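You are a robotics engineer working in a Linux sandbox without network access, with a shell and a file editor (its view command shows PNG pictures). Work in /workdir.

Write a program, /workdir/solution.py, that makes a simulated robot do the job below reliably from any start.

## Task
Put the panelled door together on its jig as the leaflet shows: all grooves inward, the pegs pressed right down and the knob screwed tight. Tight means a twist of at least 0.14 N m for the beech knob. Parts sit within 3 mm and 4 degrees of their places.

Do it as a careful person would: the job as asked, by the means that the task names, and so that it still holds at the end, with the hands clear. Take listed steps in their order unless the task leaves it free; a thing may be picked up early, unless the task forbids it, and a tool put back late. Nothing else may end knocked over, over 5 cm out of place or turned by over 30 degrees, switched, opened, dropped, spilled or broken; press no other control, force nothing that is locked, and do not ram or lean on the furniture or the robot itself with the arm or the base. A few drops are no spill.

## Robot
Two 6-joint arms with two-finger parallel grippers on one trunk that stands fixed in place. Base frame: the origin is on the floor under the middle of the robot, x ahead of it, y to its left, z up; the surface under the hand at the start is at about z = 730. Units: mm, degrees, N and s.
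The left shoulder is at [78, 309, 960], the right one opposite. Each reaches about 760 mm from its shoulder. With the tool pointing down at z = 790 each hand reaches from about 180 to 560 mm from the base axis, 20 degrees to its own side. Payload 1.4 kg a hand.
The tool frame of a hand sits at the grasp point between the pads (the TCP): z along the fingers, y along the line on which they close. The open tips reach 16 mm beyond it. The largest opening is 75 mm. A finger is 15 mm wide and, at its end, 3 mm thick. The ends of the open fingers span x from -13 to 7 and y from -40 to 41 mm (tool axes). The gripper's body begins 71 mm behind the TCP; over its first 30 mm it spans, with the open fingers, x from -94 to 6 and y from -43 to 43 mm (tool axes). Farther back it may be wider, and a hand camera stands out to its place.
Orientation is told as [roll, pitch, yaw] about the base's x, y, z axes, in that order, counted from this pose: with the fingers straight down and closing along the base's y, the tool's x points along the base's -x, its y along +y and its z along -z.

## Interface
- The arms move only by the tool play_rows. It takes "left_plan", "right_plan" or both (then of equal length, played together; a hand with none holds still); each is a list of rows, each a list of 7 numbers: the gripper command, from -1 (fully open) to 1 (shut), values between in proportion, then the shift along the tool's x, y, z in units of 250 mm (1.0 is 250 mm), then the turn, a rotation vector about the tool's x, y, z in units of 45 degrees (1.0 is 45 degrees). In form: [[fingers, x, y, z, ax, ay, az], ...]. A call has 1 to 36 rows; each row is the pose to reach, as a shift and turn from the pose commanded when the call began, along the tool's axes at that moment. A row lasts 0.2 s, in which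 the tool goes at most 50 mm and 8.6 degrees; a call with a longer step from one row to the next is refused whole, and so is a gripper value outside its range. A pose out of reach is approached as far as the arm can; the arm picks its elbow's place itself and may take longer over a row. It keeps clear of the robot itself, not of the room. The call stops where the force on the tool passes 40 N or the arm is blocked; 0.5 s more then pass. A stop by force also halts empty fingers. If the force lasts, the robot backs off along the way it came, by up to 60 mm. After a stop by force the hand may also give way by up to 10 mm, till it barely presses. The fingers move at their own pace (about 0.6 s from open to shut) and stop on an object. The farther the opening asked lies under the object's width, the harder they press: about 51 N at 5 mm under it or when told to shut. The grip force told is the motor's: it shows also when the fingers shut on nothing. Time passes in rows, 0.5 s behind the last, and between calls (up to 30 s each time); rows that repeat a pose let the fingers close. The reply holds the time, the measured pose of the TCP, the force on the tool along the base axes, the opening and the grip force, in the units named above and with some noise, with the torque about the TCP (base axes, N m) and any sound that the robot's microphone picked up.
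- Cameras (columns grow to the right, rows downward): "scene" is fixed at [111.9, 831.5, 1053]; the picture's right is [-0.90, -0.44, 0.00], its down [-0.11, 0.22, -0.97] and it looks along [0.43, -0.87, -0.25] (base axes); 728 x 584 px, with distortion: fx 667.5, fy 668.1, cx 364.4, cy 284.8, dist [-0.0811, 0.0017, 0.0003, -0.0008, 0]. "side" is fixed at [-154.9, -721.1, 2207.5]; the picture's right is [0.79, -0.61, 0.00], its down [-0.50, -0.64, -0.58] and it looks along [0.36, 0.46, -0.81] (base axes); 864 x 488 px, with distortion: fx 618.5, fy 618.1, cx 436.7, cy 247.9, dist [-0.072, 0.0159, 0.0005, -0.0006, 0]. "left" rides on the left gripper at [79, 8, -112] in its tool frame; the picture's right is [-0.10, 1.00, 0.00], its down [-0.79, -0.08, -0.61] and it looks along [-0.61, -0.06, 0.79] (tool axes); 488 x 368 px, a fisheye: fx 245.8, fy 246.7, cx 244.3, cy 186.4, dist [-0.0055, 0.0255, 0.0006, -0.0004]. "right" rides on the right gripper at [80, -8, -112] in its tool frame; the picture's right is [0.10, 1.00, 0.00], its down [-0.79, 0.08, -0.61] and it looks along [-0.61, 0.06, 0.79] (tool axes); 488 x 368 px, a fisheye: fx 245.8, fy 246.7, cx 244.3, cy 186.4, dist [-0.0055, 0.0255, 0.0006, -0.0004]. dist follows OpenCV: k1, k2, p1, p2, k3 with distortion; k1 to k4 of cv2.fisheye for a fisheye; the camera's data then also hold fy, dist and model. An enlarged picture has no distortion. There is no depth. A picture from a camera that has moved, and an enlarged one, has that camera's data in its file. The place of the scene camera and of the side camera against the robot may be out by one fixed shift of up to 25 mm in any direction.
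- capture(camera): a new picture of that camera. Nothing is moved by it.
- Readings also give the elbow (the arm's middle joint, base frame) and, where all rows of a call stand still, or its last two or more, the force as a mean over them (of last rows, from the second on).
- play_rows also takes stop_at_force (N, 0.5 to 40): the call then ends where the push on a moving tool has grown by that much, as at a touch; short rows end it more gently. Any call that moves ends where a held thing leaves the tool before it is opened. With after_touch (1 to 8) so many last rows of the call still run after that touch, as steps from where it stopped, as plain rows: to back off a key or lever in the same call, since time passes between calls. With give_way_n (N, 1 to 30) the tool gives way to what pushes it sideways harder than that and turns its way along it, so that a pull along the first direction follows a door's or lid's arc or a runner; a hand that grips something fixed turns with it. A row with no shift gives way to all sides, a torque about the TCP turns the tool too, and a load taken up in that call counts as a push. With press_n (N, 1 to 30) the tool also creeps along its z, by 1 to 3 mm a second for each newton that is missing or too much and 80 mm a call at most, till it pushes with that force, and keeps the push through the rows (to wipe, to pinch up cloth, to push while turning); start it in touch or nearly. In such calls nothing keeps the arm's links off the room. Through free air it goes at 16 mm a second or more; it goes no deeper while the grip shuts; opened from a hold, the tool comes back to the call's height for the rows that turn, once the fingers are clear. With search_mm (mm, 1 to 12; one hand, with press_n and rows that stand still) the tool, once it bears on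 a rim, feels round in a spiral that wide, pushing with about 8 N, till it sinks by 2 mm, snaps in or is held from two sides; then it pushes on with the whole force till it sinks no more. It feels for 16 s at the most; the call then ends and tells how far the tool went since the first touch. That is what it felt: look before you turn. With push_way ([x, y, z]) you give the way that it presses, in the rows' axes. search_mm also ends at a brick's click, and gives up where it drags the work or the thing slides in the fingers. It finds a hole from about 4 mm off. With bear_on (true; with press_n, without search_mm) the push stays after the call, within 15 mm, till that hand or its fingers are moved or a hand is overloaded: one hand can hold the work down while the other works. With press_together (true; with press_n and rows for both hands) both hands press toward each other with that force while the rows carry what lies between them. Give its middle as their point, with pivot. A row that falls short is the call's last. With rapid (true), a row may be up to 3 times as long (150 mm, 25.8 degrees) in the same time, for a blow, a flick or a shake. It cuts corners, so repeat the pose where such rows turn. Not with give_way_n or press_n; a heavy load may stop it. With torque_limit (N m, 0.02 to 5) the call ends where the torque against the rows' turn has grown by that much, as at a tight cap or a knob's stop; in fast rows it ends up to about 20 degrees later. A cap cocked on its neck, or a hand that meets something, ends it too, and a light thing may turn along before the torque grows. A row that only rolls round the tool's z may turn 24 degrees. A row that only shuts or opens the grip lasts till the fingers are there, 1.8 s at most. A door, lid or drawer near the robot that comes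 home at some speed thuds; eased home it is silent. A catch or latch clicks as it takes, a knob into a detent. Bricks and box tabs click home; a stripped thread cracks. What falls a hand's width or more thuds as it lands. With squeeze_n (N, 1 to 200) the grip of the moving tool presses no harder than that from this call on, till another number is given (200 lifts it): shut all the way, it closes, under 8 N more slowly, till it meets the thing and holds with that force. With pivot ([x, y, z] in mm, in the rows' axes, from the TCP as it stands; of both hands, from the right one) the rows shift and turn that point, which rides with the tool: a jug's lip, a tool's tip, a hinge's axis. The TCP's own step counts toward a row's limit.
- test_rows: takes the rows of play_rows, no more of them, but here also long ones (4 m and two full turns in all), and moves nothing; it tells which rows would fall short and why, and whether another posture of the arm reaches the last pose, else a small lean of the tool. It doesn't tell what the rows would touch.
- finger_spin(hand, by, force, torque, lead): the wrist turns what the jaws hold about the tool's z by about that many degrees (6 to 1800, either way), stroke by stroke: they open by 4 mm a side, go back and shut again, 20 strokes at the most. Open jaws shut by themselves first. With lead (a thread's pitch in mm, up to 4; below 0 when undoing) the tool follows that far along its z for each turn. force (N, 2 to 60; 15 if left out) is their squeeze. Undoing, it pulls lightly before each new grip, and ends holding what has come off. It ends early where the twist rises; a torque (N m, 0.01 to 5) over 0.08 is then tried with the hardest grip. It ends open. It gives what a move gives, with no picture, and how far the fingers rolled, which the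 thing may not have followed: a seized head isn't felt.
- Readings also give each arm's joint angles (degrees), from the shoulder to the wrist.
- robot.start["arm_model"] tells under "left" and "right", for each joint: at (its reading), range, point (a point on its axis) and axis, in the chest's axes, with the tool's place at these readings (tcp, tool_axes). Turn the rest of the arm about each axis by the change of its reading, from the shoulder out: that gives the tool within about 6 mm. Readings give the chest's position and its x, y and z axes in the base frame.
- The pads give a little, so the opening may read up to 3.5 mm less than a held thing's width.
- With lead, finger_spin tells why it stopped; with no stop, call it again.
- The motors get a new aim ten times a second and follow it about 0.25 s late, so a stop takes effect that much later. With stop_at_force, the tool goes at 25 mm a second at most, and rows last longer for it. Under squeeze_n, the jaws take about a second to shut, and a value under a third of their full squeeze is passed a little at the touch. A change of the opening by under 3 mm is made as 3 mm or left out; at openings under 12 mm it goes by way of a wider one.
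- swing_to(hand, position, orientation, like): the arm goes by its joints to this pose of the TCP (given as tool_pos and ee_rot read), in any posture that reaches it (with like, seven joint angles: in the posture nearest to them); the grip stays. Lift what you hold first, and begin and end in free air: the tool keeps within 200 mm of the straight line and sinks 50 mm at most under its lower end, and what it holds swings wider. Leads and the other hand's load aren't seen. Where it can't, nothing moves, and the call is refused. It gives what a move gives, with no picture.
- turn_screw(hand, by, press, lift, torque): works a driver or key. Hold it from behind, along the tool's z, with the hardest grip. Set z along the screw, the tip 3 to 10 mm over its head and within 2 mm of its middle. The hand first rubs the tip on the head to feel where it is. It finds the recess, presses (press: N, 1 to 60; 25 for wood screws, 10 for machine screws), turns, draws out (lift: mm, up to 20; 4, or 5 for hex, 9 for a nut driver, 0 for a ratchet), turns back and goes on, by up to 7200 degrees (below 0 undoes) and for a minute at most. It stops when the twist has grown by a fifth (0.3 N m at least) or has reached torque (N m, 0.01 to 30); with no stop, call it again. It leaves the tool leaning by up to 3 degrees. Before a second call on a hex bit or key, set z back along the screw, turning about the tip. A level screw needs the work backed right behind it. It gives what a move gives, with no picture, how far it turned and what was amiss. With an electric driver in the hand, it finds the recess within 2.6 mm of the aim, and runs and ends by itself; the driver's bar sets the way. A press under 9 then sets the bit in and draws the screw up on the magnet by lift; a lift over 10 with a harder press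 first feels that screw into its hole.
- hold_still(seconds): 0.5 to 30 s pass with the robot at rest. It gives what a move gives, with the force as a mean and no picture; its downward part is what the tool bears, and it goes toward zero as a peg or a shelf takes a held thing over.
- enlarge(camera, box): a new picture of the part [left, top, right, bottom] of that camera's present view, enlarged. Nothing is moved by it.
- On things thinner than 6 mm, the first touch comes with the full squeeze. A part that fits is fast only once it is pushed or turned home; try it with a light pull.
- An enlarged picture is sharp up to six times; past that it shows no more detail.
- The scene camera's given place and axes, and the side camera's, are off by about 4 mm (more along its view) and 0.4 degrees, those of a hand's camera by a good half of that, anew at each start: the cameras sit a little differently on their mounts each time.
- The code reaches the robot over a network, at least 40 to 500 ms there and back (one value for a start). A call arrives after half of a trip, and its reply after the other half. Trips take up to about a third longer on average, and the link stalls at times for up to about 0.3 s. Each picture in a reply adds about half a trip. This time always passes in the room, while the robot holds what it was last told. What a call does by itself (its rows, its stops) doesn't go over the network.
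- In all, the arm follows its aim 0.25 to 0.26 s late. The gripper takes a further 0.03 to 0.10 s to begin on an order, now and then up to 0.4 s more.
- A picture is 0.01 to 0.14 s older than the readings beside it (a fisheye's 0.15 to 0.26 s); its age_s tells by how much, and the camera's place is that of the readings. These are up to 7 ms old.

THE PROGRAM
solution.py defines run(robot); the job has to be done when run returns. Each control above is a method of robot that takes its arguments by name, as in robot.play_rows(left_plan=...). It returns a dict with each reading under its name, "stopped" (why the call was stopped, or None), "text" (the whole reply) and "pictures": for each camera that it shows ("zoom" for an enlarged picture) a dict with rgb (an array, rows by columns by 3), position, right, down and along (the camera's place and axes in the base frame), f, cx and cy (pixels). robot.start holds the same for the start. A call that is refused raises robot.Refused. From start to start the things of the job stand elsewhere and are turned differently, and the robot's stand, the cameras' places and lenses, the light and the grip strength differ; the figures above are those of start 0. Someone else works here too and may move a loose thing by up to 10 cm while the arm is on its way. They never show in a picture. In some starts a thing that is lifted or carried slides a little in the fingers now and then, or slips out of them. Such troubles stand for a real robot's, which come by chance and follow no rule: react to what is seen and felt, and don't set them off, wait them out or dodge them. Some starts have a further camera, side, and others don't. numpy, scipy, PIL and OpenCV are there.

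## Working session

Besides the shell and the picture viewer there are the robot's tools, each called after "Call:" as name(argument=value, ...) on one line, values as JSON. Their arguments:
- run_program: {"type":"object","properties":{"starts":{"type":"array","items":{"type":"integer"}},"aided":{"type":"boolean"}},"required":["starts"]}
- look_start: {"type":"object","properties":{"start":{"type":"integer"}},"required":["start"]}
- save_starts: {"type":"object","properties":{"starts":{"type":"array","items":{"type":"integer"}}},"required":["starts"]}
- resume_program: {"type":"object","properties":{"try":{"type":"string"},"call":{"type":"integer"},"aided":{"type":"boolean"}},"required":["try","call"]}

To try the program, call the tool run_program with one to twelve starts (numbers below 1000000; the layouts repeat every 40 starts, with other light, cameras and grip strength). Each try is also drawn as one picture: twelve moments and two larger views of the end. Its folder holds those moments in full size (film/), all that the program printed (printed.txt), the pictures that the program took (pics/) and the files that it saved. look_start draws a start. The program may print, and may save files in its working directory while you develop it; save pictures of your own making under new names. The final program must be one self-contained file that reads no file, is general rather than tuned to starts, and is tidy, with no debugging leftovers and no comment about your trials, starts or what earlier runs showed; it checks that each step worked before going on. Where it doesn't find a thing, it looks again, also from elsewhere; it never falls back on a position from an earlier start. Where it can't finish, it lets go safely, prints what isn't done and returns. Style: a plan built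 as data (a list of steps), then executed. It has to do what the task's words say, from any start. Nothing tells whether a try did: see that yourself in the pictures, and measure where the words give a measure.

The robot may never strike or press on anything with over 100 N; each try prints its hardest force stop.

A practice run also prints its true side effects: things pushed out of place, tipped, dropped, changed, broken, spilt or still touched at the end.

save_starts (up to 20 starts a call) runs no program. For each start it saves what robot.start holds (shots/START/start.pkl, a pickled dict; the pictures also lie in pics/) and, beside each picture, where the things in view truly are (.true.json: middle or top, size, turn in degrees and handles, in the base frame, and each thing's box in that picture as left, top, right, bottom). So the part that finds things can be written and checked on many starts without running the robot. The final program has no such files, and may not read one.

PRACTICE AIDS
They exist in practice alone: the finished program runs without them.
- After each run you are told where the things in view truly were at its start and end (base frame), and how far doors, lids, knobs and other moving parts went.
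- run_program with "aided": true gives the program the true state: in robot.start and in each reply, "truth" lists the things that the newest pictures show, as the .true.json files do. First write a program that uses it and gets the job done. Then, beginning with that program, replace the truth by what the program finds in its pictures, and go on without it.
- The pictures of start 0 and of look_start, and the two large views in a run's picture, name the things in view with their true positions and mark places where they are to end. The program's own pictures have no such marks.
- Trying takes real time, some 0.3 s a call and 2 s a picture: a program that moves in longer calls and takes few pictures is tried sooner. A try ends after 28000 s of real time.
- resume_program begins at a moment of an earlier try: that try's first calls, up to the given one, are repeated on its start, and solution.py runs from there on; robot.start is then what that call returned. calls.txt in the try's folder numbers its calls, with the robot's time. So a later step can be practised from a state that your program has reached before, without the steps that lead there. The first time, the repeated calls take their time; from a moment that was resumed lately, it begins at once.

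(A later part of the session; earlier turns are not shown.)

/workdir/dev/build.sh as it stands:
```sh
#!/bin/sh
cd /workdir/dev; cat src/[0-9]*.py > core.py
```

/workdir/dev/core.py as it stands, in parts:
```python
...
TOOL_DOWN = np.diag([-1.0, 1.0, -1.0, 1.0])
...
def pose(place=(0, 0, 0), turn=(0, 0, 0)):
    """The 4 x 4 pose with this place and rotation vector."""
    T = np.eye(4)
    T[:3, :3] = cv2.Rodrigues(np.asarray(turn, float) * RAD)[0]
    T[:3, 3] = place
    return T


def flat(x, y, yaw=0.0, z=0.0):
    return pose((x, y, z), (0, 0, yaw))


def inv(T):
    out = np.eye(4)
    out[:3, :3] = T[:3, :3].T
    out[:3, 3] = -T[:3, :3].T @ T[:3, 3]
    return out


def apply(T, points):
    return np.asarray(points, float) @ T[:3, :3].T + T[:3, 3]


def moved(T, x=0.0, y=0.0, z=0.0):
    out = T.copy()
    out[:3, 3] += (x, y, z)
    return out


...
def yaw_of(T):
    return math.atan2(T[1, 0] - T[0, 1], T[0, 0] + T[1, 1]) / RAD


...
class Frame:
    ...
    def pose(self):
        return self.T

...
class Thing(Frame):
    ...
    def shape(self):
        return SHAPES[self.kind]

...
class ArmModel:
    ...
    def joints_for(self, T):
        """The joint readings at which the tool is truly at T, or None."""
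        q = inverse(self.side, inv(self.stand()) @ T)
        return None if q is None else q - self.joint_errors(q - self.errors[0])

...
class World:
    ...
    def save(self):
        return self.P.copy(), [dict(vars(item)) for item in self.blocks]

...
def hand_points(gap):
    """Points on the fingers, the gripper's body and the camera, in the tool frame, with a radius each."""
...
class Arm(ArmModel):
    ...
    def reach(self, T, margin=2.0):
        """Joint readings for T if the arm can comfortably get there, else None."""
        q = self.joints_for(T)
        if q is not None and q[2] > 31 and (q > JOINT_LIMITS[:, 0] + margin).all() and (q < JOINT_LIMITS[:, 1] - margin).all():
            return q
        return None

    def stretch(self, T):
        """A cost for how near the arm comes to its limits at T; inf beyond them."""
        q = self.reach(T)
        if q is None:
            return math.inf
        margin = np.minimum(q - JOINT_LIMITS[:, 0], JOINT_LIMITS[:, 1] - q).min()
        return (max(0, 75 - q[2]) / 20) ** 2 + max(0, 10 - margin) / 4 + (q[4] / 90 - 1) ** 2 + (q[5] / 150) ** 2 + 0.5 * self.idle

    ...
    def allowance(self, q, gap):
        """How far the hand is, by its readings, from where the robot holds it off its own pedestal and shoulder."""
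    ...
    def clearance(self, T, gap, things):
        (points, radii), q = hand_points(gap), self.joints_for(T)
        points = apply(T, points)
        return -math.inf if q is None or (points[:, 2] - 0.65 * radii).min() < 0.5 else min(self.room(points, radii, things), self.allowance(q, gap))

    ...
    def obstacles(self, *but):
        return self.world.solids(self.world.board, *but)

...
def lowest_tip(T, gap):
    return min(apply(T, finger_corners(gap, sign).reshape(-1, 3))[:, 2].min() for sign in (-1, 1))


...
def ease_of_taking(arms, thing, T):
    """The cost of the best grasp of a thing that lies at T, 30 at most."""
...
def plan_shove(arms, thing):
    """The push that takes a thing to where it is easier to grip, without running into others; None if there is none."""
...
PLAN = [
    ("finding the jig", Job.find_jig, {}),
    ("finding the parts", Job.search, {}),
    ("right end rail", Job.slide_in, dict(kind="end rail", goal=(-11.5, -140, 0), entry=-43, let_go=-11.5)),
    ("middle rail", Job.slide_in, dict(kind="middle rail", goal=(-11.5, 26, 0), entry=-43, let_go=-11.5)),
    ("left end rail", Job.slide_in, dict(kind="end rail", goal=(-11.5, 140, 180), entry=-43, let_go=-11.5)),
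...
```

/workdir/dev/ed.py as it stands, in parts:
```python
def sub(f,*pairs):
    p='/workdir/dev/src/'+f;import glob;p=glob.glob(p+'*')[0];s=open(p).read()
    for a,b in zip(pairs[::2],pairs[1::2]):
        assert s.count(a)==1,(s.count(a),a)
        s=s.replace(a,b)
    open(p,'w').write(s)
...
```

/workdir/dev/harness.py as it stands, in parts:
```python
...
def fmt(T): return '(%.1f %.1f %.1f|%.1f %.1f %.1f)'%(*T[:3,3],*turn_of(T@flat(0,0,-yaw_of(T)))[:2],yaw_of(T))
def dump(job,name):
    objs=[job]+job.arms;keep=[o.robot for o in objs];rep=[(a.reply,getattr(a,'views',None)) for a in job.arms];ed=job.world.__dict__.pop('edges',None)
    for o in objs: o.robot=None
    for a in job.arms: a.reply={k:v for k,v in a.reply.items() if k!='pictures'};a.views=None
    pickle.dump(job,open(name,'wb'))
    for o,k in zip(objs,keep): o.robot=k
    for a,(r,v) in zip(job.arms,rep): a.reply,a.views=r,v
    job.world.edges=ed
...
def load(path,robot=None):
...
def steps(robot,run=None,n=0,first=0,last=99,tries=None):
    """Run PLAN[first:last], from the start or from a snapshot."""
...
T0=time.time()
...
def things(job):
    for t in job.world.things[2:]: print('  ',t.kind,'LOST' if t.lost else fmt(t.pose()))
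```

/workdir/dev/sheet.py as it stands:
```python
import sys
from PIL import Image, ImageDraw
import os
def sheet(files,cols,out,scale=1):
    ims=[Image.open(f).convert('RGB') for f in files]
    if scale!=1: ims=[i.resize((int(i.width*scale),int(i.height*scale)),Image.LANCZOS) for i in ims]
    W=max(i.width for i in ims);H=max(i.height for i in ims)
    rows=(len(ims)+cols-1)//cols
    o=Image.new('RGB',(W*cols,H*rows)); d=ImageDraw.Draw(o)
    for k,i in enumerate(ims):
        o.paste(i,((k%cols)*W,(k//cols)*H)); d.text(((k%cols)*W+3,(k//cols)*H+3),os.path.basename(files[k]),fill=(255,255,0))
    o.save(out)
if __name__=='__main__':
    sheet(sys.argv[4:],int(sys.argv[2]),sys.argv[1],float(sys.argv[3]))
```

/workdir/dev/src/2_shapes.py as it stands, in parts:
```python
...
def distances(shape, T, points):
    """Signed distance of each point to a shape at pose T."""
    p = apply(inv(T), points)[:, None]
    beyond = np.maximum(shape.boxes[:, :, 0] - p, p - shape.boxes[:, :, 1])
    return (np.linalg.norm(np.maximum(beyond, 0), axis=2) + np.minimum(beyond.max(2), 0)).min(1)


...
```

```bash
cd /workdir; cat > /tmp/c2.py <<'E'
import sys;sys.path.insert(0,'/workdir/dev')
from harness import *
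job=load('/workdir/runs/065_start366/snap_157.pkl')
t=thing=[t for t in job.world.things if t.kind=='short panel' and not t.fixed][0]
arms=job.arms
way=np.array([22.,0]);point=t.T[:2,3]
things_, (points, _), options = arms[0].obstacles(thing), hand_points(0), []
line = flat(*point, math.degrees(math.atan2(way[1], way[0])))
along, outline = line[:2, 0], apply(inv(line) @ thing.T, thing.shape.edges)
behind = outline[np.abs(outline[:, 1]) < 12, 0].min() - 30
for level, yaw, lean, tilt, arm in itertools.product((14,), (-90, 90, 0, 180), (0, -10, 10,), (0,-16,16), arms[1:]):
    T = flat(0, 0, yaw) @ pose(turn=(lean, 0, 0)) @ pose(turn=(0, tilt, 0)) @ TOOL_DOWN
    T = line @ moved(T, behind, -apply(T, (2.5, 0, 13))[1], level - lowest_tip(T, 0))
    r=arm.reach(moved(T, *(25 * along + way))) is None
    for _ in range(7):
        apart = distances(thing.shape, thing.T, apply(T, points)).min()
        T = moved(T, *(apart * along))
    path = [moved(T, *shift) for shift in (-7 * along, way / 2, way + 4 * along)]
    q=arm.joints_for(path[0])
    print(level,yaw,lean,tilt,r,round(apart,2),T[:3,3].round(1),[round(float(arm.stretch(U)),1) for U in path],[round(float(arm.clearance(U,0,things_)),1) for U in path], None if q is None else (q.round(), round(arm.allowance(q,0))))
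E
OMP_NUM_THREADS=1 python3 /tmp/c2.py | cut -c1-170
```

```text
14 -90 0 0 False 1.6 [-104.  -226.6   30. ] [0.4, 0.4, 0.4] [0.5, 17.9, 32.4] (array([ 11.,  -1., 159.,  22.,  88.,  99.]), 6)
14 -90 0 -16 False 1.6 [-104.  -222.9   31.3] [inf, 2.0, 1.6] [0.5, 17.8, 32.3] (array([ 27.,   3., 152.,  32., 102., 116.]), 5)
14 -90 0 16 False 1.6 [-104.2 -230.    29.9] [0.3, 0.3, 0.3] [0.3, 17.1, 30.4] (array([ -6.,   5., 160.,  16.,  72.,  83.]), 6)
14 -90 -10 0 False 1.6 [-101.8 -226.6   30.2] [0.4, 0.4, 0.4] [0.5, 17.9, 32.9] (array([  9.,   8., 149.,  32.,  87.,  98.]), 19)
14 -90 -10 -16 False 1.6 [-101.6 -222.9   31.5] [1.4, 1.0, 0.6] [0.5, 17.9, 32.9] (array([ 23.,  11., 144.,  40.,  99., 111.]), 18)
14 -90 -10 16 False 1.6 [-101.9 -230.    30.1] [0.3, 0.3, 0.4] [0.5, 17.7, 26.0] (array([ -5.,  13., 151.,  27.,  73.,  84.]), 17)
14 -90 10 0 False 1.6 [-104.9 -226.6   30.2] [1.1, 0.4, 0.4] [-5.2, 12.9, 27.6] (array([ 13., -11., 168.,  13.,  91., 102.]), -5)
14 -90 10 -16 True 1.6 [-105.1 -222.9   31.5] [inf, inf, inf] [-6.6, 11.1, 25.4] (array([ 32.,  -5., 160.,  25., 107., 122.]), -7)
14 -90 10 16 False 1.6 [-104.8 -230.    30.1] [1.3, 0.4, 0.3] [-5.9, 11.4, 25.4] (array([ -7.,  -3., 169.,   5.,  71.,  82.]), -6)
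14 90 0 0 False 1.6 [-104.  -221.6   30. ] [0.1, 0.1, 0.2] [0.5, 17.8, 32.4] (array([ 37.,   7., 150.,  23.,  88., -54.]), 5)
14 90 0 -16 False 1.6 [-103.9 -225.2   31.3] [0.2, 0.2, 0.3] [0.6, 17.9, 32.4] (array([ 24.,  -2., 157.,  18.,  74., -67.]), 7)
14 90 0 16 False 1.6 [-104.4 -218.1   29.9] [0.1, 0.1, 0.1] [0.1, 16.9, 25.1] (array([ 46.,  19., 140.,  32.,  99., -44.]), 4)
14 90 -10 0 False 1.6 [-104.9 -221.6   30.2] [0.1, 0.1, 0.1] [-6.1, 12.0, 27.1] (array([ 43.,   1., 157.,  14.,  95., -49.]), -6)
14 90 -10 -16 False 1.6 [-105.  -225.2   31.5] [0.4, 0.2, 0.2] [-7.0, 9.3, 23.8] (array([ 29., -11., 166.,   8.,  79., -63.]), -7)
14 90 -10 16 False 1.6 [-105.  -218.1   30.1] [0.1, 0.1, 0.1] [-7.3, 10.1, 25.1] (array([ 51.,  16., 146.,  25., 106., -38.]), -7)
14 90 10 0 False 1.6 [-101.8 -221.6   30.2] [0.2, 0.2, 0.2] [0.5, 17.9, 32.9] (array([ 33.,  14., 142.,  33.,  83., -59.]), 19)
14 90 10 -16 False 1.6 [-101.5 -225.2   31.5] [0.3, 0.3, 0.3] [0.5, 18.0, 33.0] (array([ 21.,   7., 148.,  28.,  70., -70.]), 21)
14 90 10 16 False 1.6 [-102.  -218.1   30.1] [0.1, 0.1, 0.1] [0.5, 17.6, 22.9] (array([ 42.,  24., 133.,  40.,  93., -50.]), 13)
14 0 0 0 False 1.6 [-105.2 -224.1   30. ] [0.0, 0.0, 0.0] [-0.4, 12.8, 15.1] (array([ 21.,   9., 147.,  24.,  88.,  19.]), 15)
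14 0 0 -16 False 0.0 [-105.3 -224.1   31.3] [0.0, 0.0, 0.0] [-11.8, -11.8, -11.8] (array([ 26.,  -4., 160.,  10.,  95.,  24.]), -9)
14 0 0 16 False 1.48 [-103.  -224.1   29.9] [0.0, 0.0, 0.0] [1.5, 11.1, 25.9] (array([ 17.,  24., 132.,  39.,  83.,  15.]), 34)
14 0 -10 0 False 1.6 [-105.5 -221.8   30.2] [0.0, 0.0, 0.0] [-0.4, 11.6, 13.6] (array([ 28.,  13., 142.,  29.,  97.,  27.]), 15)
14 0 -10 -16 False 0.0 [-105.3 -221.8   31.5] [0.1, 0.1, 0.1] [-13.0, -13.0, -13.0] (array([ 35.,   1., 155.,  16., 105.,  31.]), -10)
14 0 -10 16 False 1.05 [-104.  -222.    30.1] [0.0, 0.0, 0.0] [0.5, 10.1, 25.0] (array([ 23.,  27., 129.,  43.,  91.,  23.]), 33)
14 0 10 0 False 1.6 [-105.4 -226.3   30.2] [0.0, 0.0, 0.0] [-0.4, 11.6, 13.6] (array([ 13.,   8., 149.,  20.,  78.,  11.]), 9)
14 0 10 -16 False 0.0 [-105.3 -226.3   31.5] [0.0, 0.0, 0.0] [-13.0, -13.0, -13.0] (array([ 16.,  -7., 164.,   5.,  83.,  17.]), -12)
14 0 10 16 False 1.05 [-103.9 -226.1   30.1] [0.0, 0.0, 0.0] [0.6, 10.1, 25.0] (array([ 11.,  23., 135.,  36.,  75.,   7.]), 31)
14 180 0 0 True 1.6 [-108.  -224.1   30. ] [inf, inf, inf] [-31.7, -24.5, -14.8] (array([  34.,   -8.,  164.,   23.,   88., -148.]), -31)
14 180 0 -16 True 1.6 [-103.9 -224.1   31.3] [inf, inf, inf] [-7.9, -1.9, 12.4] (array([  25.,    5.,  150.,   39.,   81., -157.]), -8)
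14 180 0 16 True 0.0 [-110.1 -224.1   29.9] [inf, inf, inf] [-30.9, -29.9, -29.9] (array([  49.,  -14.,  176.,    7.,  100., -134.]), -31)
14 180 -10 0 True 1.6 [-108.  -226.3   30.2] [inf, inf, inf] [-34.4, -26.8, -13.1] (array([  22.,  -12.,  168.,   20.,   79., -159.]), -34)
14 180 -10 -16 True 1.6 [-103.9 -226.3   31.5] [inf, inf, inf] [-12.6, -2.4, 12.4] (array([  15.,    3.,  153.,   37.,   75., -169.]), -12)
14 180 -10 16 True 0.0 [-110.1 -226.1   30.1] [inf, inf, inf] [-37.5, -37.3, -30.3] (array([  36.,  -24.,  182.,    3.,   90., -144.]), -37)
14 180 10 0 True 1.6 [-108.  -221.8   30.2] [inf, inf, inf] [-34.4, -27.0, -15.2] (array([  43.,    0.,  158.,   28.,   95., -138.]), -34)
14 180 10 -16 True 1.6 [-104.  -221.8   31.5] [inf, inf, inf] [-12.6, -3.4, 10.8] (array([  33.,   10.,  146.,   43.,   87., -147.]), -10)
14 180 10 16 True 0.0 [-110.1 -222.    30.1] [inf, inf, inf] [-36.5, -36.5, -28.6] (array([  57.,   -3.,  169.,   13.,  107., -126.]), -36)
```

```bash
cd /workdir; ls runs/065_start366/ | head -30 | tr '\n' ' '; ls runs/065_start366/pics | wc -l; ls runs/065_start366/pics | tail -5; python3 - <<'E'
from PIL import Image
import glob
fs=sorted(glob.glob('/workdir/runs/065_start366/pics/*right.png'))
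print(len(fs),fs[-3:])
im=Image.open(fs[-3]);print(im.size)
ims=[Image.open(f).resize((976,736),Image.LANCZOS) for f in fs[-2:]]
o=Image.new('RGB',(1952,736));[o.paste(i,(976*k,0)) for k,i in enumerate(ims)];o.resize((1464,552)).save('/tmp/v.png')
E
```

```text
calls.txt film film.png log.pkl look_0011.jpg look_0013.jpg look_0016.jpg look_0018.jpg look_0022.jpg look_0027.jpg look_0029.jpg look_0032.jpg look_0036.jpg look_0038.jpg look_0040.jpg look_0044.jpg look_0047.jpg look_0051.jpg look_0053.jpg look_0055.jpg look_0059.jpg look_0061.jpg look_0063.jpg look_0067.jpg look_0070.jpg look_0076.jpg look_0078.jpg look_0080.jpg look_0085.jpg look_0089.jpg 118
185_right.png
189_left.json
189_left.png
192_right.json
192_right.png
14 ['/workdir/runs/065_start366/pics/178_right.png', '/workdir/runs/065_start366/pics/185_right.png', '/workdir/runs/065_start366/pics/192_right.png']
(488, 368)
```

View /tmp/v.png

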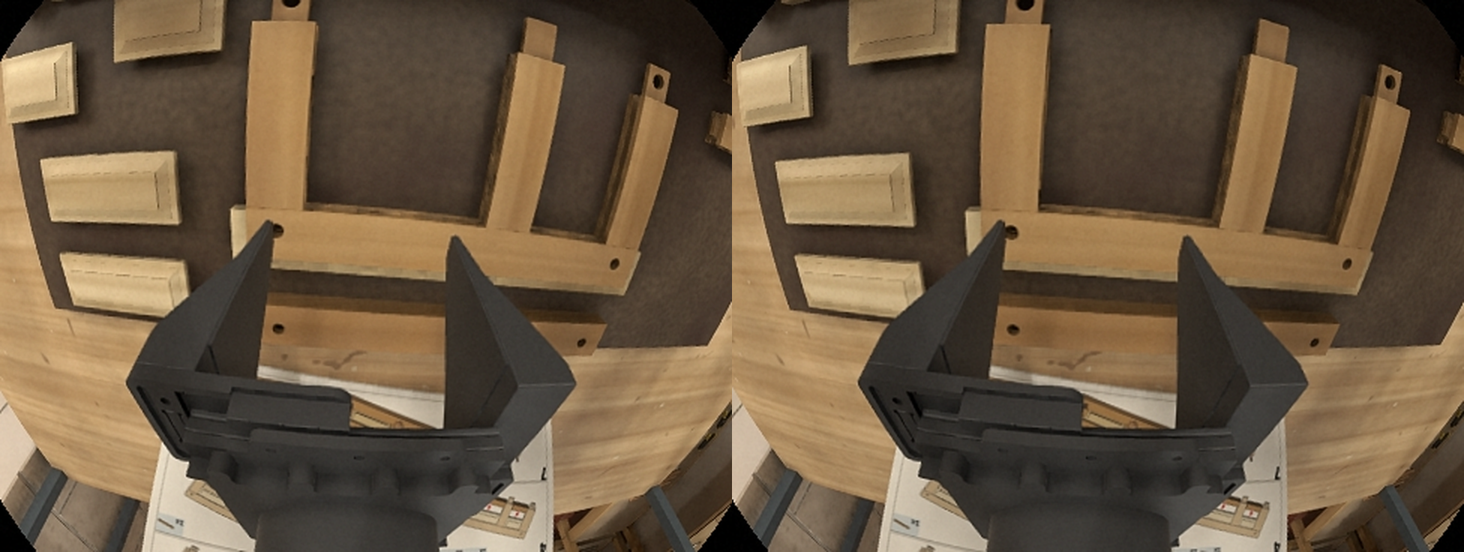

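```bash
cd /workdir; cat dev/ed.py; python3 - <<'E'
import sys;sys.path.insert(0,'/workdir/dev')
from ed import *
sub('6','''            for _ in range(7):
                apart = distances(thing.shape, thing.T, apply(T, points)).min()
                T = moved(T, *(apart * along))
''','''            for _ in range(16):
                apart = distances(thing.shape, thing.T, apply(T, points)).min()
                T = moved(T, *(apart * along))
                if apart < 0.1:
                    break
''')
E
sh dev/build.sh; OMP_NUM_THREADS=1 python3 /tmp/c1.py | grep -E '^(270|315|225)'; cat > solution.py <<'E'
import sys;sys.path.insert(0,'/workdir/dev')
from harness import *
def run(robot): steps(robot,'065_start366',157,5,6,tries=3)
E
grep -n 'SNAP\|=====' runs/065_start366/trace.txt | tail -4; cat runs/065_start366/printed.txt | tail -3 | cut -c1-200; ls runs/065_start366/snap*
```

```text
def sub(f,*pairs):
    p='/workdir/dev/src/'+f;import glob;p=glob.glob(p+'*')[0];s=open(p).read()
    for a,b in zip(pairs[::2],pairs[1::2]):
        assert s.count(a)==1,(s.count(a),a)
        s=s.replace(a,b)
    open(p,'w').write(s)
def between(f,a,b,new):
    import glob;p=glob.glob('/workdir/dev/src/'+f+'*')[0];s=open(p).read();assert s.count(a)==1,(s.count(a),a);i=s.index(a);j=s.index(b,i+len(a)) if b else len(s);open(p,'w').write(s[:i]+new+s[j:])
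225 22 [ 16. -15.] True [np.float64(0.0), np.float64(0.0), np.float64(0.0), np.float64(0.0)] 1.2 6.3
225 45 [ 32. -31.] True [np.float64(0.0), np.float64(0.0), np.float64(0.0), np.float64(0.0)] 0.2 3.8
225 70 [ 50. -49.] False [np.float64(0.0), np.float64(0.0), np.float64(6.2), np.float64(6.8)] 0.8 3.8
270 22 [22.  0.] True [np.float64(0.0), np.float64(0.0), np.float64(0.0), np.float64(0.0)] 0.2 5.1
270 45 [45.  1.] True [np.float64(0.0), np.float64(0.0), np.float64(0.0), np.float64(0.0)] 0.2 5.1
270 70 [70.  1.] False [np.float64(0.0), np.float64(0.0), np.float64(0.0), np.float64(6.2)] 1.7 5.1
315 22 [15. 16.] True [np.float64(0.0), np.float64(0.0), np.float64(0.0), np.float64(0.0)] 1.3 6.2
315 45 [31. 32.] False [np.float64(0.0), np.float64(0.0), np.float64(9.8), np.float64(10.8)] 0.2 6.2
315 70 [49. 50.] False [np.float64(0.0), np.float64(9.8), np.float64(13.5), np.float64(15.5)] 0.3 6.3
24:[44 144s] ===== 3 middle rail
39:[67 195s] ===== 4 left end rail
63:[109 295s] ===== 5 first short panel
90:[157 572s] SNAP 
[151 534s] first short panel: no hand can take the short panel to its place. Trying again.
[157 572s] TROUBLE no hand can take the short panel to its place
real 908 s 0@0 1@6 2@18 3@44 4@67
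runs/065_start366/snap_0.pkl
runs/065_start366/snap_109.pkl
runs/065_start366/snap_157.pkl
runs/065_start366/snap_18.pkl
runs/065_start366/snap_44.pkl
runs/065_start366/snap_6.pkl
runs/065_start366/snap_67.pkl
```

Call:
resume_program(try="065_start366", call=157)

```text
start 366: the program ran to its end; ended at 798 s after 79 calls; force stops 0; side effects: none; picture: runs/066_start366/film.png
truly, at the start (base frame, mm): knob stile middle [482.0, 5.0, 766.0], turned -90.0 degrees; end rail middle [397.0, 227.0, 760.0], turned -90.0 degrees; end rail middle [397.0, 367.0, 760.0], turned -90.0 degrees; middle rail middle [397.0, 297.0, 760.0], turned -90.0 degrees; long muntin middle [259.0, 295.0, 760.0], turned -90.0 degrees; short muntin middle [197.0, 275.0, 760.0], turned -90.0 degrees; long panel middle [463.0, -280.0, 759.0], turned -90.0 degrees; short panel middle [287.0, -227.0, 759.0], turned -90.0 degrees; long panel middle [376.0, -280.0, 759.0], turned -90.0 degrees; short panel middle [287.0, -344.0, 759.0], turned -90.0 degrees; walnut peg middle [207.0, -200.0, 769.0], turned -90.0 degrees; walnut peg middle [207.0, -238.0, 769.0], turned -90.0 degrees; walnut peg middle [207.0, -276.0, 769.0], turned -90.0 degrees; walnut peg middle [207.0, -314.0, 769.0], turned -90.0 degrees; beech knob middle [207.0, -367.0, 765.0], turned -90.0 degrees; hinge stile middle [404.0, 5.0, 760.0], turned -90.0 degrees
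truly, at the end (base frame, mm): knob stile middle [482.0, 5.0, 766.0], turned -90.0 degrees; end rail middle [323.0, -134.0, 760.0], turned -90.0 degrees; end rail middle [324.0, 145.0, 760.0], turned 90.0 degrees; middle rail middle [324.0, 31.0, 760.0], turned -90.0 degrees; long muntin middle [259.0, 295.0, 760.0], turned -90.0 degrees; short muntin middle [197.0, 275.0, 760.0], turned -90.0 degrees; long panel middle [463.0, -280.0, 759.0], turned -90.0 degrees; short panel middle [363.0, 87.0, 759.0], turned -90.0 degrees; long panel middle [376.0, -280.0, 759.0], turned -90.0 degrees; short panel middle [287.0, -344.0, 759.0], turned -90.0 degrees; walnut peg middle [207.0, -200.0, 769.0], turned -90.0 degrees; walnut peg middle [207.0, -238.0, 769.0], turned -90.0 degrees; walnut peg middle [207.0, -276.0, 769.0], turned -90.0 degrees; walnut peg middle [207.0, -314.0, 769.0], turned -90.0 degrees; beech knob middle [207.0, -367.0, 765.0], turned -90.0 degrees; door jig board middle [335.0, 5.0, 747.0], turned -90.0 degrees
[177 638s]   !! play_rows stopped in row 12 (right hand): the held thing left the tool None
[178 640s] first short panel: the short panel slipped out of the fingers. Trying again.
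real 871 s 5@157
```

```bash
cd /workdir; cut -c1-190 runs/066_start366/trace.txt | head -24
```

```text
[157 0s] ===== 5 first short panel
[157 0s] > push short panel at[ -82.9 -224.1] by[22.   0.3]
[160 594s]  look r (-108.8 -222.6 52.6|-0.0 -0.2 90.3) corr [-0.2 -0.8  0. ] sp:54/0.94/0.8 p:30/0.53/0.0 F(-82.9 -224.1 0.0|0.0 0.0 90.8) [ 0.  -0.5  1.1] 0.0
[169 619s]  look r (-86.0 -223.5 58.9|-0.5 1.9 90.5) corr [ 0.1  0.1 -0.3] sp:55/1.00/1.0 p:26/0.77/0.5 p:27/0.67/0.3 F(-61.3 -226.2 0.0|0.0 0.0 91.2) [ 0.4  0.2 -0.6] 0.0
[169 619s] < push True
[169 619s] > pick short panel right off0 tilt-8
[172 624s]  look r (-62.0 -226.4 48.1|7.7 0.1 91.6) corr [-0.4  0.2 -0. ] ks:68/0.79/0.7 sp:68/0.99/0.9 p:20/0.80/0.4 p:22/0.14/0.0 p:22/0.59/0.2 F(-61.4 -226.2 0.0|0.0 0.0 91.3) [ 0.8 -0.7 
[175 633s] < pick True
[176 633s]  look r (-61.4 -226.3 45.7|7.9 0.1 91.2) corr [ 0.2 -0.4  0. ] sp:36/1.00/1.0 p:20/0.80/0.4 p:21/0.52/0.1 p:22/0.64/0.3 L(-61.5 -227.8 25.8|0.9 0.1 91.2) [ 0.8 -0.7 -1.1] 55.1
[177 638s]   !! play_rows stopped in row 12 (right hand): the held thing left the tool None
[178 640s] first short panel: the short panel slipped out of the fingers. Trying again.
[183 654s]  look l (34.4 81.0 130.4|-0.3 9.3 -0.1) corr [ 0.7  0.3 -0.4] er:98/0.71/0.7 sp:0/0.00/0.0 F(-46.2 -122.6 0.0|0.0 0.0 90.3) [ 0.6 -0.5  1.1] 59.9
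[186 668s]  look r (30.8 -82.9 126.7|0.2 9.5 -0.1) corr [ 0.1  0.2 -0.1] er:75/0.81/0.6 sp:0/0.00/0.0 F(-46.2 -122.6 0.0|0.0 0.0 90.3) [-2.  -0.2 -0.4] 0.0
[188 674s]  look r (-41.9 -163.8 139.6|9.9 -0.1 -89.9) corr [-0.4 -0.3 -0.5] sp:0/0.00/0.0 F(-46.2 -122.6 0.0|0.0 0.0 90.3) [-0.6 -0.1 -0.8] 0.0
[190 682s]  look r (-4.6 -116.7 141.3|-0.1 9.7 -0.3) corr [ 0.6 -0.  -0.3] er:91/0.85/0.6 sp:0/0.00/0.0 k:27/0.74/0.6 p:23/0.78/0.2 F(-46.2 -122.6 0.0|0.0 0.0 90.3) [ 0.2  0.5 -0.1] 0.0
[190 682s] > pick short panel left off0 tilt0
[194 705s]  look l (-32.9 -93.7 58.8|-21.8 -0.9 -87.9) corr [-0.4  0.3 -0.1] sp:53/0.98/0.9 F(-33.4 -108.5 15.2|-23.0 0.0 91.7) [0.1 0.6 0.8] 74.8
[199 720s] < pick True
[200 720s]  look l (-36.7 -93.5 54.3|-22.3 0.5 -88.4) corr [-2.  -0.4 -0.3] sp:42/1.00/1.0 L(-37.0 -98.4 37.1|-22.8 0.6 -88.5) [-0.5 -0.5 -0.5] 55.1
[202 726s]  look l (-105.1 79.7 33.2|0.3 3.7 -90.1) corr [-0.6  0.3 -0.4] sp:39/0.85/0.8 L(-106.4 82.3 14.6|-2.9 3.9 -90.2) [-0.2 -0.3 -1.3] 55.1
[202 726s]  look l (-105.0 79.7 33.2|0.3 3.7 -90.1) corr [-0.6  0.3 -0.3] sp:39/1.00/1.0 L(-106.3 82.3 13.5|-5.3 3.9 -90.4) [-0.2 -0.3 -1.3] 55.1
[204 730s]  look l (-103.6 77.2 22.3|5.3 3.7 -89.6) corr [ 0.6 -0.4 -0.5] sp:38/0.97/0.9 L(-104.8 81.3 2.6|-0.2 3.4 -89.8) [ 0.4  0.  -0.4] 55.1
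[204 730s] > feed short panel left off0 tilt0
[208 738s]  look l (-98.3 78.1 19.5|5.5 0.1 -89.9) corr [-1.1  0.4 -0.3] sp:35/0.97/0.9 L(-98.2 81.7 0.1|0.3 -0.2 -90.2) [-0.5 -0.8  2.5] 55.6
```

```bash
cd /workdir; cat > /tmp/mc2.py <<'E'
import sys;sys.path.insert(0,'/workdir/dev')
from harness import *
import glob,re
N=int(sys.argv[1]);bad=[];tot=sh=0
for run in sys.argv[2:]:
  rng=np.random.default_rng(int(run[-3:]))
  S=dict((int(a),int(b)) for a,b in re.findall(r'(\d+)@(\d+)',open(f'/workdir/runs/{run}/printed.txt').read()))
  for step in (2,3,4,5,6,7,8,9,10,11,16):
    job=load(f'/workdir/runs/{run}/snap_{S[step]}.pkl')
    kind=PLAN[step][2].get('kind','knob')
    ts=[t for t in job.world.things if t.kind==kind and t.goal is None and not t.lost]
    T0s=[t.T for t in ts]
    n=0
    for _ in range(3000):
        if n>=N or not ts: break
        k=rng.integers(len(ts));t=ts[k];T0=T0s[k];sol=job.arms[0].obstacles(t)
        a=rng.uniform(0,6.28);T=flat(*(T0[:2,3]+rng.uniform(20,100)*np.array([math.cos(a),math.sin(a)])),yaw_of(T0)+rng.uniform(-6,6))
        p=apply(T,t.shape.edges)
        d=min(distances(s,U,p).min() for s,U in sol)
        if d<1.5 or abs(T[0,3])>165 or abs(T[1,3])>392: continue
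        t.T=T;e=ease_of_taking(job.arms,t,T);n+=1;tot+=1
        if e>=20:
            sh+=1
            if plan_shove(job.arms,t) is None:
                bad.append((run,S[step],job.world.things.index(t),T));print(run[-3:],job.world.base.T[:2,3].round(),step,kind,f'e{e:.0f} d{d:.0f}',fmt(T),flush=True)
        t.T=T0
print('total',tot,'shoves',sh,'none',len(bad))
pickle.dump(bad,open(f'/tmp/bad_{sys.argv[2]}.pkl','wb'))
E
export OMP_NUM_THREADS=1; (time python3 /tmp/mc2.py 12 065_start357 065_start358 065_start359 065_start360 065_start361 > /tmp/m1.txt 2>&1) 2>/tmp/t1 & python3 /tmp/mc2.py 12 065_start362 065_start363 065_start364 065_start365 065_start369 > /tmp/m2.txt 2>&1; wait; cat /tmp/m1.txt /tmp/m2.txt | cut -c1-120; cat /tmp/t1
```

```text
360 [-483.  -55.] 6 long panel e30 d32 (131.7 -312.5 0.0|0.0 0.0 92.7)
360 [-483.  -55.] 6 long panel e30 d43 (142.4 -330.8 0.0|0.0 0.0 84.5)
360 [-483.  -55.] 6 long panel e30 d62 (163.7 -294.1 0.0|0.0 0.0 91.3)
360 [-483.  -55.] 6 long panel e30 d18 (113.7 -376.2 0.0|0.0 0.0 86.3)
360 [-483.  -55.] 6 long panel e30 d29 (132.2 -384.5 0.0|0.0 0.0 95.7)
360 [-482.  -56.] 10 long panel e30 d37 (157.0 -266.9 0.0|0.0 0.0 91.3)
360 [-482.  -56.] 10 long panel e30 d87 (163.5 -322.4 0.0|0.0 0.0 92.9)
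360 [-482.  -56.] 10 long panel e30 d5 (139.2 -234.5 0.0|0.0 0.0 85.7)
total 660 shoves 14 none 8
363 [-384.   46.] 3 middle rail e30 d2 (48.2 321.9 0.0|0.0 0.0 -1.2)
364 [-485. -106.] 6 long panel e30 d2 (154.8 -232.0 0.0|0.0 0.0 94.4)
364 [-485. -106.] 6 long panel e30 d58 (154.9 -344.1 0.0|0.0 0.0 90.3)
364 [-485. -106.] 6 long panel e30 d19 (118.2 -318.4 0.0|0.0 0.0 86.8)
364 [-485. -106.] 10 long panel e30 d9 (161.5 -238.2 0.0|0.0 0.0 89.3)
364 [-485. -106.] 10 long panel e30 d97 (162.7 -332.1 0.0|0.0 0.0 94.9)
365 [-334.   44.] 8 short muntin e30 d44 (-154.0 211.1 0.0|0.0 0.0 88.4)
365 [-334.   44.] 8 short muntin e30 d73 (-163.1 245.2 0.0|0.0 0.0 89.4)
total 636 shoves 30 none 8

real	1m6.906s
user	1m3.552s
sys	0m0.179s
```

```bash
cd /workdir; sed -n '/===== 15/,/===== 16/p' runs/065_start361/trace.txt | cut -c1-150 | awk 'NR<70' | sed 's/corr \[[^]]*\]//' | cut -c1-130; cat dev/src/4_filter.py | sed -n '/def find_turned/,/^    def [a-z_]*(self/p' | head -70
```

```text
[483 1066s] ===== 15 right peg of the hinge stile
[483 1066s] > pick peg right off0 tilt0
[486 1072s]  look r (-126.1 -316.9 64.4|0.0 -0.1 30.1)  p:22/0.59/0.2 p:25/1.00/1.0 F(-128.0 -319.2 2.0|0.0 0.0 0.0) [-1.4 -0.8  
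[489 1080s] < pick True
[490 1080s]  look r (-126.2 -318.6 64.3|0.1 0.0 30.0)  p:22/0.73/0.5 p:11/1.00/1.0 L(-126.6 -318.6 27.4|0.2 -0.2 30.1) [-0.3  0. 
[491 1082s]   !! play_rows stopped in row 7 (right hand): the held thing left the tool None
[492 1083s] right peg of the hinge stile: the peg slipped out of the fingers. Trying again.
[497 1095s]  look l (35.4 84.4 131.6|-0.0 9.1 0.3)  p:0/0.00/0.0 F(-114.0 -305.0 0.0|0.0 0.0 16.8) [-0.1 -1.4  0. ] 0.0
[500 1108s]  look r (-17.6 -66.5 136.4|0.6 -0.5 89.9)  p:0/0.00/0.0 F(-114.0 -305.0 0.0|0.0 0.0 16.8) [-1.4 -1.6 -0.3] 0.0
[502 1113s]  look r (-121.1 -302.0 121.4|11.8 0.0 90.2)  p:0/0.00/0.0 F(-114.0 -305.0 0.0|0.0 0.0 16.8) [-1.   0.8  0.2] 0.0
[504 1120s]  look r (-104.3 -305.6 99.7|0.2 -12.4 -0.2)  p:24/0.33/0.3 p:0/0.00/0.0 F(-121.6 -313.9 14.4|0.0 0.0 -0.4) [0.7 0.2 0
[506 1126s]  look r (-107.2 -299.0 95.2|8.3 -8.3 44.6)  p:22/0.50/0.2 p:0/0.00/0.0 F(-112.8 -313.8 12.0|-0.6 35.1 0.9) [-0.1 -0.9
[508 1136s]  look r (-121.0 -334.1 98.8|-12.0 -0.2 -89.8)  j:46/0.91/0.6 p:0/0.00/0.0 F(-127.8 -319.8 14.3|1.3 0.5 0.4) [-0.5 -0.
[510 1144s]  look r (-111.2 -299.1 120.9|-0.1 -11.9 -0.4)  p:22/0.50/0.4 p:0/0.00/0.0 F(-127.8 -319.8 14.3|1.3 0.5 0.4) [-0.1  0.
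[512 1151s]  look r (-7.5 -329.1 178.8|11.9 0.2 89.9)  k:53/0.87/0.4 p:0/0.00/0.0 F(-127.8 -319.8 14.3|1.3 0.5 0.4) [-1.5  0.1 -0
[514 1158s]  look r (-104.7 -307.6 99.3|-0.2 -12.0 -0.2)  p:22/0.45/0.3 p:0/0.00/0.0 F(-121.3 -314.1 14.4|0.0 0.0 1.0) [ 0.9 -0.2
[516 1165s]  look r (-113.9 -297.3 98.9|8.5 -8.6 44.9)  p:22/0.27/0.0 p:0/0.00/0.0 F(-121.3 -314.1 14.4|0.0 0.0 1.0) [ 0.2 -0.6 -
[518 1174s]  look r (-110.8 -325.4 97.6|-12.0 -0.2 -89.9)  p:0/0.00/0.0 F(-117.9 -310.1 13.9|-0.4 -0.5 42.3) [-0.4 -0.3 -0.4] 0.0
[521 1186s]  look r (-5.8 -126.8 180.5|11.9 -0.3 89.5)  p:0/0.00/0.0 F(-117.9 -310.1 13.9|-0.4 -0.5 42.3) [0.2 1.2 0.1] 0.0
[524 1201s]  look l (7.6 74.5 184.0|11.9 -0.2 90.2)  p:0/0.00/0.0 F(-117.9 -310.1 13.9|-0.4 -0.5 42.3) [-0.7 -0.1  0.3] 0.0
[526 1208s]  look l (9.5 278.4 182.1|12.2 -0.1 89.9)  p:0/0.00/0.0 F(-117.9 -310.1 13.9|-0.4 -0.5 42.3) [ 1.   0.8 -0.2] 0.0
[529 1220s]  look r (-110.0 -322.8 149.0|-0.0 -11.9 -0.0)  p:22/0.32/0.4 p:0/0.00/0.0 F(-117.9 -310.1 13.9|-0.4 -0.5 42.3) [-0.3 
[531 1226s]  look r (-109.7 -103.9 148.9|-0.0 -12.0 -0.3)  p:0/0.00/0.0 F(-117.9 -310.1 13.9|-0.4 -0.5 42.3) [-0.1 -0.5  0.2] 0.0
[533 1234s]  look r (89.7 -321.7 150.4|0.0 -12.1 0.3)  p:0/0.00/0.0 F(-117.9 -310.1 13.9|-0.4 -0.5 42.3) [ 0.8 -0.8  0.7] 0.0
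[535 1240s]  look r (58.6 -104.4 144.7|-0.1 -25.2 -0.4)  p:0/0.00/0.0 F(-117.9 -310.1 13.9|-0.4 -0.5 42.3) [-1.3 -1.1  0. ] 0.0
[538 1253s]  look l (-110.0 102.5 151.8|0.1 -12.1 0.2)  p:0/0.00/0.0 F(-117.9 -310.1 13.9|-0.4 -0.5 42.3) [1.  0.2 0.6] 0.0
[540 1259s]  look l (89.7 101.1 155.1|0.0 -12.3 -0.3)  p:0/0.00/0.0 F(-117.9 -310.1 13.9|-0.4 -0.5 42.3) [-1.8 -0.3  0.2] 0.0
[542 1266s]  look l (-108.8 323.5 150.2|-0.0 -12.0 0.2)  p:0/0.00/0.0 F(-117.9 -310.1 13.9|-0.4 -0.5 42.3) [-0.4 -0.2 -0.2] 0.0
[544 1273s]  look l (90.6 324.3 153.8|0.1 -12.6 0.2)  p:0/0.00/0.0 F(-117.9 -310.1 13.9|-0.4 -0.5 42.3) [ 0.7 -0.7  0.1] 0.0
[544 1273s] right peg of the hinge stile: the peg was not found. Trying again.
[546 1279s]  look l (34.2 82.8 132.0|-0.1 9.3 0.1)  p:0/0.00/0.0 F(-117.9 -310.1 13.9|-0.4 -0.5 42.3) [-1.4  0.9 -0.1] 0.0
[549 1292s]  look r (-17.8 -65.9 134.4|0.3 -0.3 90.0)  p:0/0.00/0.0 F(-117.9 -310.1 13.9|-0.4 -0.5 42.3) [0.5 1.  0.3] 0.0
[551 1297s]  look r (-123.4 -306.7 120.6|11.8 -0.2 89.8)  p:0/0.00/0.0 F(-117.9 -310.1 13.9|-0.4 -0.5 42.3) [-0.3  0.5 -0.5] 0.0
[553 1304s]  look r (-105.1 -300.4 98.8|0.3 -12.2 0.1)  p:22/0.73/0.5 p:0/0.00/0.0 F(-122.0 -308.5 14.0|0.0 0.1 -1.3) [0.5 0.7 0.
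[555 1310s]  look r (-105.7 -299.7 97.8|8.2 -8.8 44.6)  p:22/0.50/0.4 p:0/0.00/0.0 F(-113.5 -314.1 12.6|1.1 35.0 -2.1) [ 0.1 -0.6
[557 1320s]  look r (-105.4 -328.2 96.3|-12.0 -0.2 -89.9)  p:0/0.00/0.0 F(-113.5 -314.1 12.6|1.1 35.0 -2.1) [-0.4  0.2  0.2] 0.0
[559 1327s]  look r (-114.8 -303.7 120.2|-0.2 -11.9 -0.2)  p:22/0.68/0.2 p:0/0.00/0.0 F(-121.4 -313.8 14.4|0.1 -0.0 0.0) [ 0.9  0
[561 1335s]  look r (-9.0 -330.8 179.4|11.9 0.0 89.9)  k:53/0.89/0.6 p:0/0.00/0.0 F(-121.4 -313.8 14.4|0.1 -0.0 0.0) [-0.9  0.3 -
[563 1342s]  look r (-104.4 -308.3 98.4|-0.2 -12.2 -0.1)  p:22/0.50/0.2 p:0/0.00/0.0 F(-121.4 -313.8 14.4|0.0 0.0 1.0) [1.8 0.3 0
[565 1348s]  look r (-107.4 -298.4 96.4|8.5 -8.4 44.7)  p:22/0.64/0.6 p:0/0.00/0.0 F(-113.2 -313.2 12.4|-1.5 35.0 2.5) [ 1.   0.2
[567 1358s]  look r (-120.2 -334.8 99.0|-12.1 -0.4 -89.9)  p:0/0.00/0.0 F(-128.3 -320.1 14.4|2.6 0.3 -0.7) [ 0.4 -0.3 -0.4] 0.0
[570 1370s]  look r (-5.2 -125.9 181.3|12.1 -0.3 89.9)  p:0/0.00/0.0 F(-128.3 -320.1 14.4|2.6 0.3 -0.7) [ 1.1 -0.7  0.6] 0.0
[572 1378s]  look r (-141.6 -165.4 78.5|-0.1 -0.1 -0.0)  p:22/0.64/0.6 p:23/0.78/0.4 p:0/0.00/0.0 F(-175.4 -171.8 0.0|0.0 0.0 89.
[574 1384s]  look r (-156.3 -142.4 79.6|0.3 -0.2 44.7)  p:0/0.00/0.0 F(-175.4 -171.8 0.0|0.0 0.0 89.0) [-0.3 -0.7  0.1] 0.0
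[576 1394s]  look r (-105.3 -340.4 96.1|-12.0 0.1 -90.0)  p:0/0.00/0.0 F(-111.7 -324.9 12.1|26.4 22.7 131.5) [0.  0.8 0.7] 0.0
[579 1408s]  look l (8.0 74.8 183.1|12.0 -0.2 90.5)  p:0/0.00/0.0 F(-121.5 -314.0 14.3|-0.2 0.1 0.2) [ 0.4 -0.1  0.6] 0.0
[581 1414s]  look l (8.0 278.3 181.0|12.3 0.1 89.9)  p:0/0.00/0.0 F(-121.5 -314.0 14.3|-0.2 0.1 0.2) [ 0.2 -0.4 -0.5] 0.0
[584 1426s]  look r (-109.1 -322.9 148.3|0.1 -12.1 -0.2)  p:22/0.50/0.0 p:0/0.00/0.0 F(-121.5 -314.0 14.3|-0.2 0.1 0.2) [0.4 0.2 0
[586 1432s]  look r (-109.3 -104.3 148.3|0.1 -12.1 -0.0)  p:0/0.00/0.0 F(-121.5 -314.0 14.3|-0.2 0.1 0.2) [-0.8  0.   0.4] 0.0
[588 1439s]  look r (89.1 -321.9 149.3|0.2 -12.3 0.2)  p:0/0.00/0.0 F(-121.5 -314.0 14.3|-0.2 0.1 0.2) [-1.7  1.   0. ] 0.0
[590 1445s]  look r (60.6 -104.1 142.7|-0.0 -25.4 -0.0)  hs:121/0.81/0.6 p:0/0.00/0.0 F(-121.5 -314.0 14.3|-0.2 0.1 0.2) [ 0.9  1
[593 1459s]  look l (-108.8 100.3 152.5|-0.0 -12.1 0.1)  p:0/0.00/0.0 F(-121.5 -314.0 14.3|-0.2 0.1 0.2) [ 0.1 -0.8 -0.7] 0.0
[595 1463s]  look l (-104.4 89.1 87.1|-0.1 -12.1 0.2)  p:0/0.00/0.0 F(-122.2 96.1 0.0|0.0 0.0 1.5) [-0.3 -0.4  0.3] 0.0
[597 1470s]  look l (-106.1 101.0 87.1|8.4 -8.5 44.6)  p:0/0.00/0.0 F(-122.2 96.1 0.0|0.0 0.0 1.5) [ 0.4  0.1 -0.2] 0.0
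[599 1479s]  look l (-128.3 80.7 86.7|-11.8 -0.2 -89.6)  p:0/0.00/0.0 F(-122.2 96.1 0.0|0.0 0.0 1.5) [ 0.1 -0.3  0.6] 0.0
[601 1487s]  look l (90.2 99.9 152.9|-0.2 -12.3 -0.1)  p:0/0.00/0.0 F(-122.2 96.1 0.0|0.0 0.0 1.5) [0.4 0.2 0.7] 0.0
[603 1494s]  look l (-107.9 323.6 150.3|-0.0 -12.2 0.1)  p:0/0.00/0.0 F(-122.2 96.1 0.0|0.0 0.0 1.5) [1.3 0.2 0. ] 0.0
[605 1500s]  look l (90.7 322.4 153.3|-0.2 -12.2 0.2)  p:0/0.00/0.0 F(-122.2 96.1 0.0|0.0 0.0 1.5) [-0.2  0.2 -0.9] 0.0
[605 1500s] right peg of the hinge stile: the peg was not found. Trying again.
[607 1506s]  look l (34.6 82.3 131.0|0.0 9.3 0.1)  p:0/0.00/0.0 F(-122.2 96.1 0.0|0.0 0.0 1.5) [ 0.7 -0.1  0.3] 0.0
[610 1519s]  look r (-18.0 -66.6 132.4|0.1 -0.2 89.8)  p:0/0.00/0.0 F(-122.2 96.1 0.0|0.0 0.0 1.5) [0.8 1.2 0.1] 0.0
[613 1533s]  look l (-113.0 100.0 124.2|12.0 -0.1 90.2)  p:0/0.00/0.0 F(-122.2 96.1 0.0|0.0 0.0 1.5) [ 0.5  0.7 -0.1] 0.0
[615 1540s]  look l (-118.5 88.8 123.4|0.3 -11.9 0.1)  p:0/0.00/0.0 F(-122.2 96.1 0.0|0.0 0.0 1.5) [ 0.2 -0.2  0.2] 0.0
[617 1548s]  look l (6.3 72.4 183.0|11.9 -0.1 89.8)  p:0/0.00/0.0 F(-122.2 96.1 0.0|0.0 0.0 1.5) [-0.6  0.4 -0.6] 0.0
[620 1563s]  look r (-5.5 -127.6 179.8|11.8 -0.3 89.8)  p:0/0.00/0.0 F(-122.2 96.1 0.0|0.0 0.0 1.5) [-0.8 -0.9  0.1] 0.0
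[623 1577s]  look l (7.5 280.2 182.5|12.0 -0.2 90.3)  p:0/0.00/0.0 F(-122.2 96.1 0.0|0.0 0.0 1.5) [0.8 0.3 0.7] 0.0
[625 1584s]  look l (-140.7 255.6 81.2|0.0 -0.2 -0.0)  p:0/0.00/0.0 F(-175.2 262.9 0.0|0.0 0.0 90.7) [-0.5 -0.9  0.2] 0.0
[627 1591s]  look l (-145.3 280.9 81.1|-0.0 0.0 44.6)  p:0/0.00/0.0 F(-175.2 262.9 0.0|0.0 0.0 90.7) [0.6 0.1 0.4] 0.0
[629 1599s]  look l (-155.4 233.6 81.5|-0.1 -0.2 -44.7)  p:0/0.00/0.0 F(-175.2 262.9 0.0|0.0 0.0 90.7) [ 0.3 -0.2 -0.2] 0.0
    def find_turned(self, thing, views):
        """Look for a peg or the knob that was let fall: in a hole, or standing or on its side on the board or the door.

        It is found once it shows plainly in two views. Tells whether it shows in the last one, and thing.T then tells where.
        """
        name, solids = thing.kind.split()[-1], self.solids(self.board)
        holes = [flat(x, y, 0, 2) for x, y in PEG_RACK] + [moved(thing.goal, z=z) for z in (4, 12) if thing.goal is not None]
        trials = [(Thing(name, T), 0.4) for T in holes if name == "peg"]
        for kind, ground in itertools.product(thing.kinds(), (0, 20)):
            shape = SHAPES[kind]
            grid = level_grid((-200, 200), (-430, 430), ground + shape.height / 2, 2)
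            image = plan_map(views[-1:], grid, [self.base], footprint(self.board.shape, flat(0, 0), grid, -2), name == "peg")
            for other, U in solids:
                image[footprint(other, U, grid, 3) & (other.tone == shape.tone)] = -0.3
            for T, on_top in itertools.product(likely_places(shape, image, grid), {True, ground > 0}):
                _, T = self.settle(Thing(kind, T), views, T, on_top)
                free = min(distances(other, U, apply(T, [(0, 0, 5)]))[0] for other, U in solids) > 3
                if free and T[2, 3] > -3 and (shape.fallen or tilt_of(T) < 10):
                    trials.append((Thing(kind, T), 0.75))

        def score(trial, part, view):
            """Nothing unless that part of its outline is in sight and agrees."""
            fit, outline = self.agreement([view], trial), round_outline(trial.shape, apply(inv(trial.T), view.camera[:3, 3]))[0]
            return max(fit.score, 0) * (fit.good and fit.count > part * len(outline))

        results = [([score(trial, part, view) for view in views], trial) for trial, part in trials
                   if all(math.dist(trial.T[:2, 3], U[:2, 3]) > 9 for other, U in solids if other.round)]
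        scores, trial = max(results, key=lambda r: (r[0][-1] > 0, min(r[0]) > 0, sum(r[0])), default=([0], None))
        if len(scores) > 1 and min(scores) > 0:
            self.found_as(thing, trial)
        elif scores[-1] > 0:
            thing.T = trial.T
        return scores[-1] > 0

    def find_awkward(self, thing, views, guesses):
```

```bash
cd /workdir; sed -n '/===== 15/,/===== 16/p' runs/065_start361/trace.txt | awk 'NR>=70' | sed 's/corr \[[^]]*\]//' | cut -c1-130 | head -22; python3 dev/sheet.py /tmp/v.png 3 0.75 runs/065_start361/look_05{02,04,06,08,10,12}.jpg
```

```text
[632 1611s]  look r (-6.9 -332.2 179.4|12.0 0.1 89.6)  p:0/0.00/0.0 F(-175.2 262.9 0.0|0.0 0.0 90.7) [-0.6  0.6  0.1] 0.0
[634 1618s]  look r (-105.0 -307.5 98.0|-0.1 -12.0 -0.0)  p:22/0.36/0.1 p:0/0.00/0.0 F(-121.3 -313.9 14.4|-0.3 0.1 -0.1) [-0.1 -1.
[636 1624s]  look r (-106.4 -298.5 96.5|8.6 -8.3 44.9)  p:22/0.50/0.1 p:0/0.00/0.0 F(-113.3 -313.9 12.4|-1.5 34.9 1.9) [-0.4 -0.1 
[638 1634s]  look r (-105.1 -328.8 96.1|-11.9 -0.1 -89.7)  j:48/0.88/0.6 p:0/0.00/0.0 F(-113.3 -313.9 12.4|-1.5 34.9 1.9) [-0.3 -1
[638 1634s] > pick peg right off0 tilt0
[641 1645s]  look r (-119.8 -313.7 76.6|-0.2 -0.0 28.2)  p:23/0.65/0.4 p:23/1.00/1.0 F(-121.0 -313.4 14.4|-0.3 -0.1 -1.4) [ 0.2  0
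[645 1656s] < pick True
[646 1656s]  look r (-120.7 -312.0 75.9|-0.2 -0.0 28.8)  p:23/0.48/0.2 p:5/1.00/1.0 L(-121.9 -313.2 39.4|-0.3 0.3 28.8) [1.2 1.1 0
[648 1662s]  look r (70.3 -122.2 75.9|-0.0 -0.8 -75.1)  ks:69/0.77/0.6 p:10/1.00/1.0 L(70.3 -121.1 38.9|-1.2 -1.4 -75.1) [-0.4 -0.
[649 1665s]   tap aim [  66.7 -120.4   12. ] got [  67.4 -118.6   19.7] [1.3, -0.9, 5.1]
[651 1665s]  look r (67.4 -120.2 57.1|2.0 0.7 -74.9)  ks:69/0.75/0.6 lm:34/0.53/0.1 p:30/1.00/1.0 L(66.9 -117.9 19.5|0.6 0.1 -74.9
[653 1670s]   tap aim [  66.1 -139.5   13. ] got [  67.2 -139.2   15.4] [-0.2, 0.4, 1.0]
[657 1678s]   !! play_rows None snap
[662 1684s]  look r (64.9 -141.8 65.2|1.0 1.2 -74.9)  ks:54/0.80/0.6 lm:28/0.61/0.0 p:30/1.00/1.0 F(66.5 -138.5 2.1|0.0 0.0 -0.0) 
[662 1684s] DONE 15 right peg of the hinge stile (from 483) (66.5 -138.5 2.1|0.0 0.0 -0.0)
[662 1684s] ===== 16 knob on its stud
```

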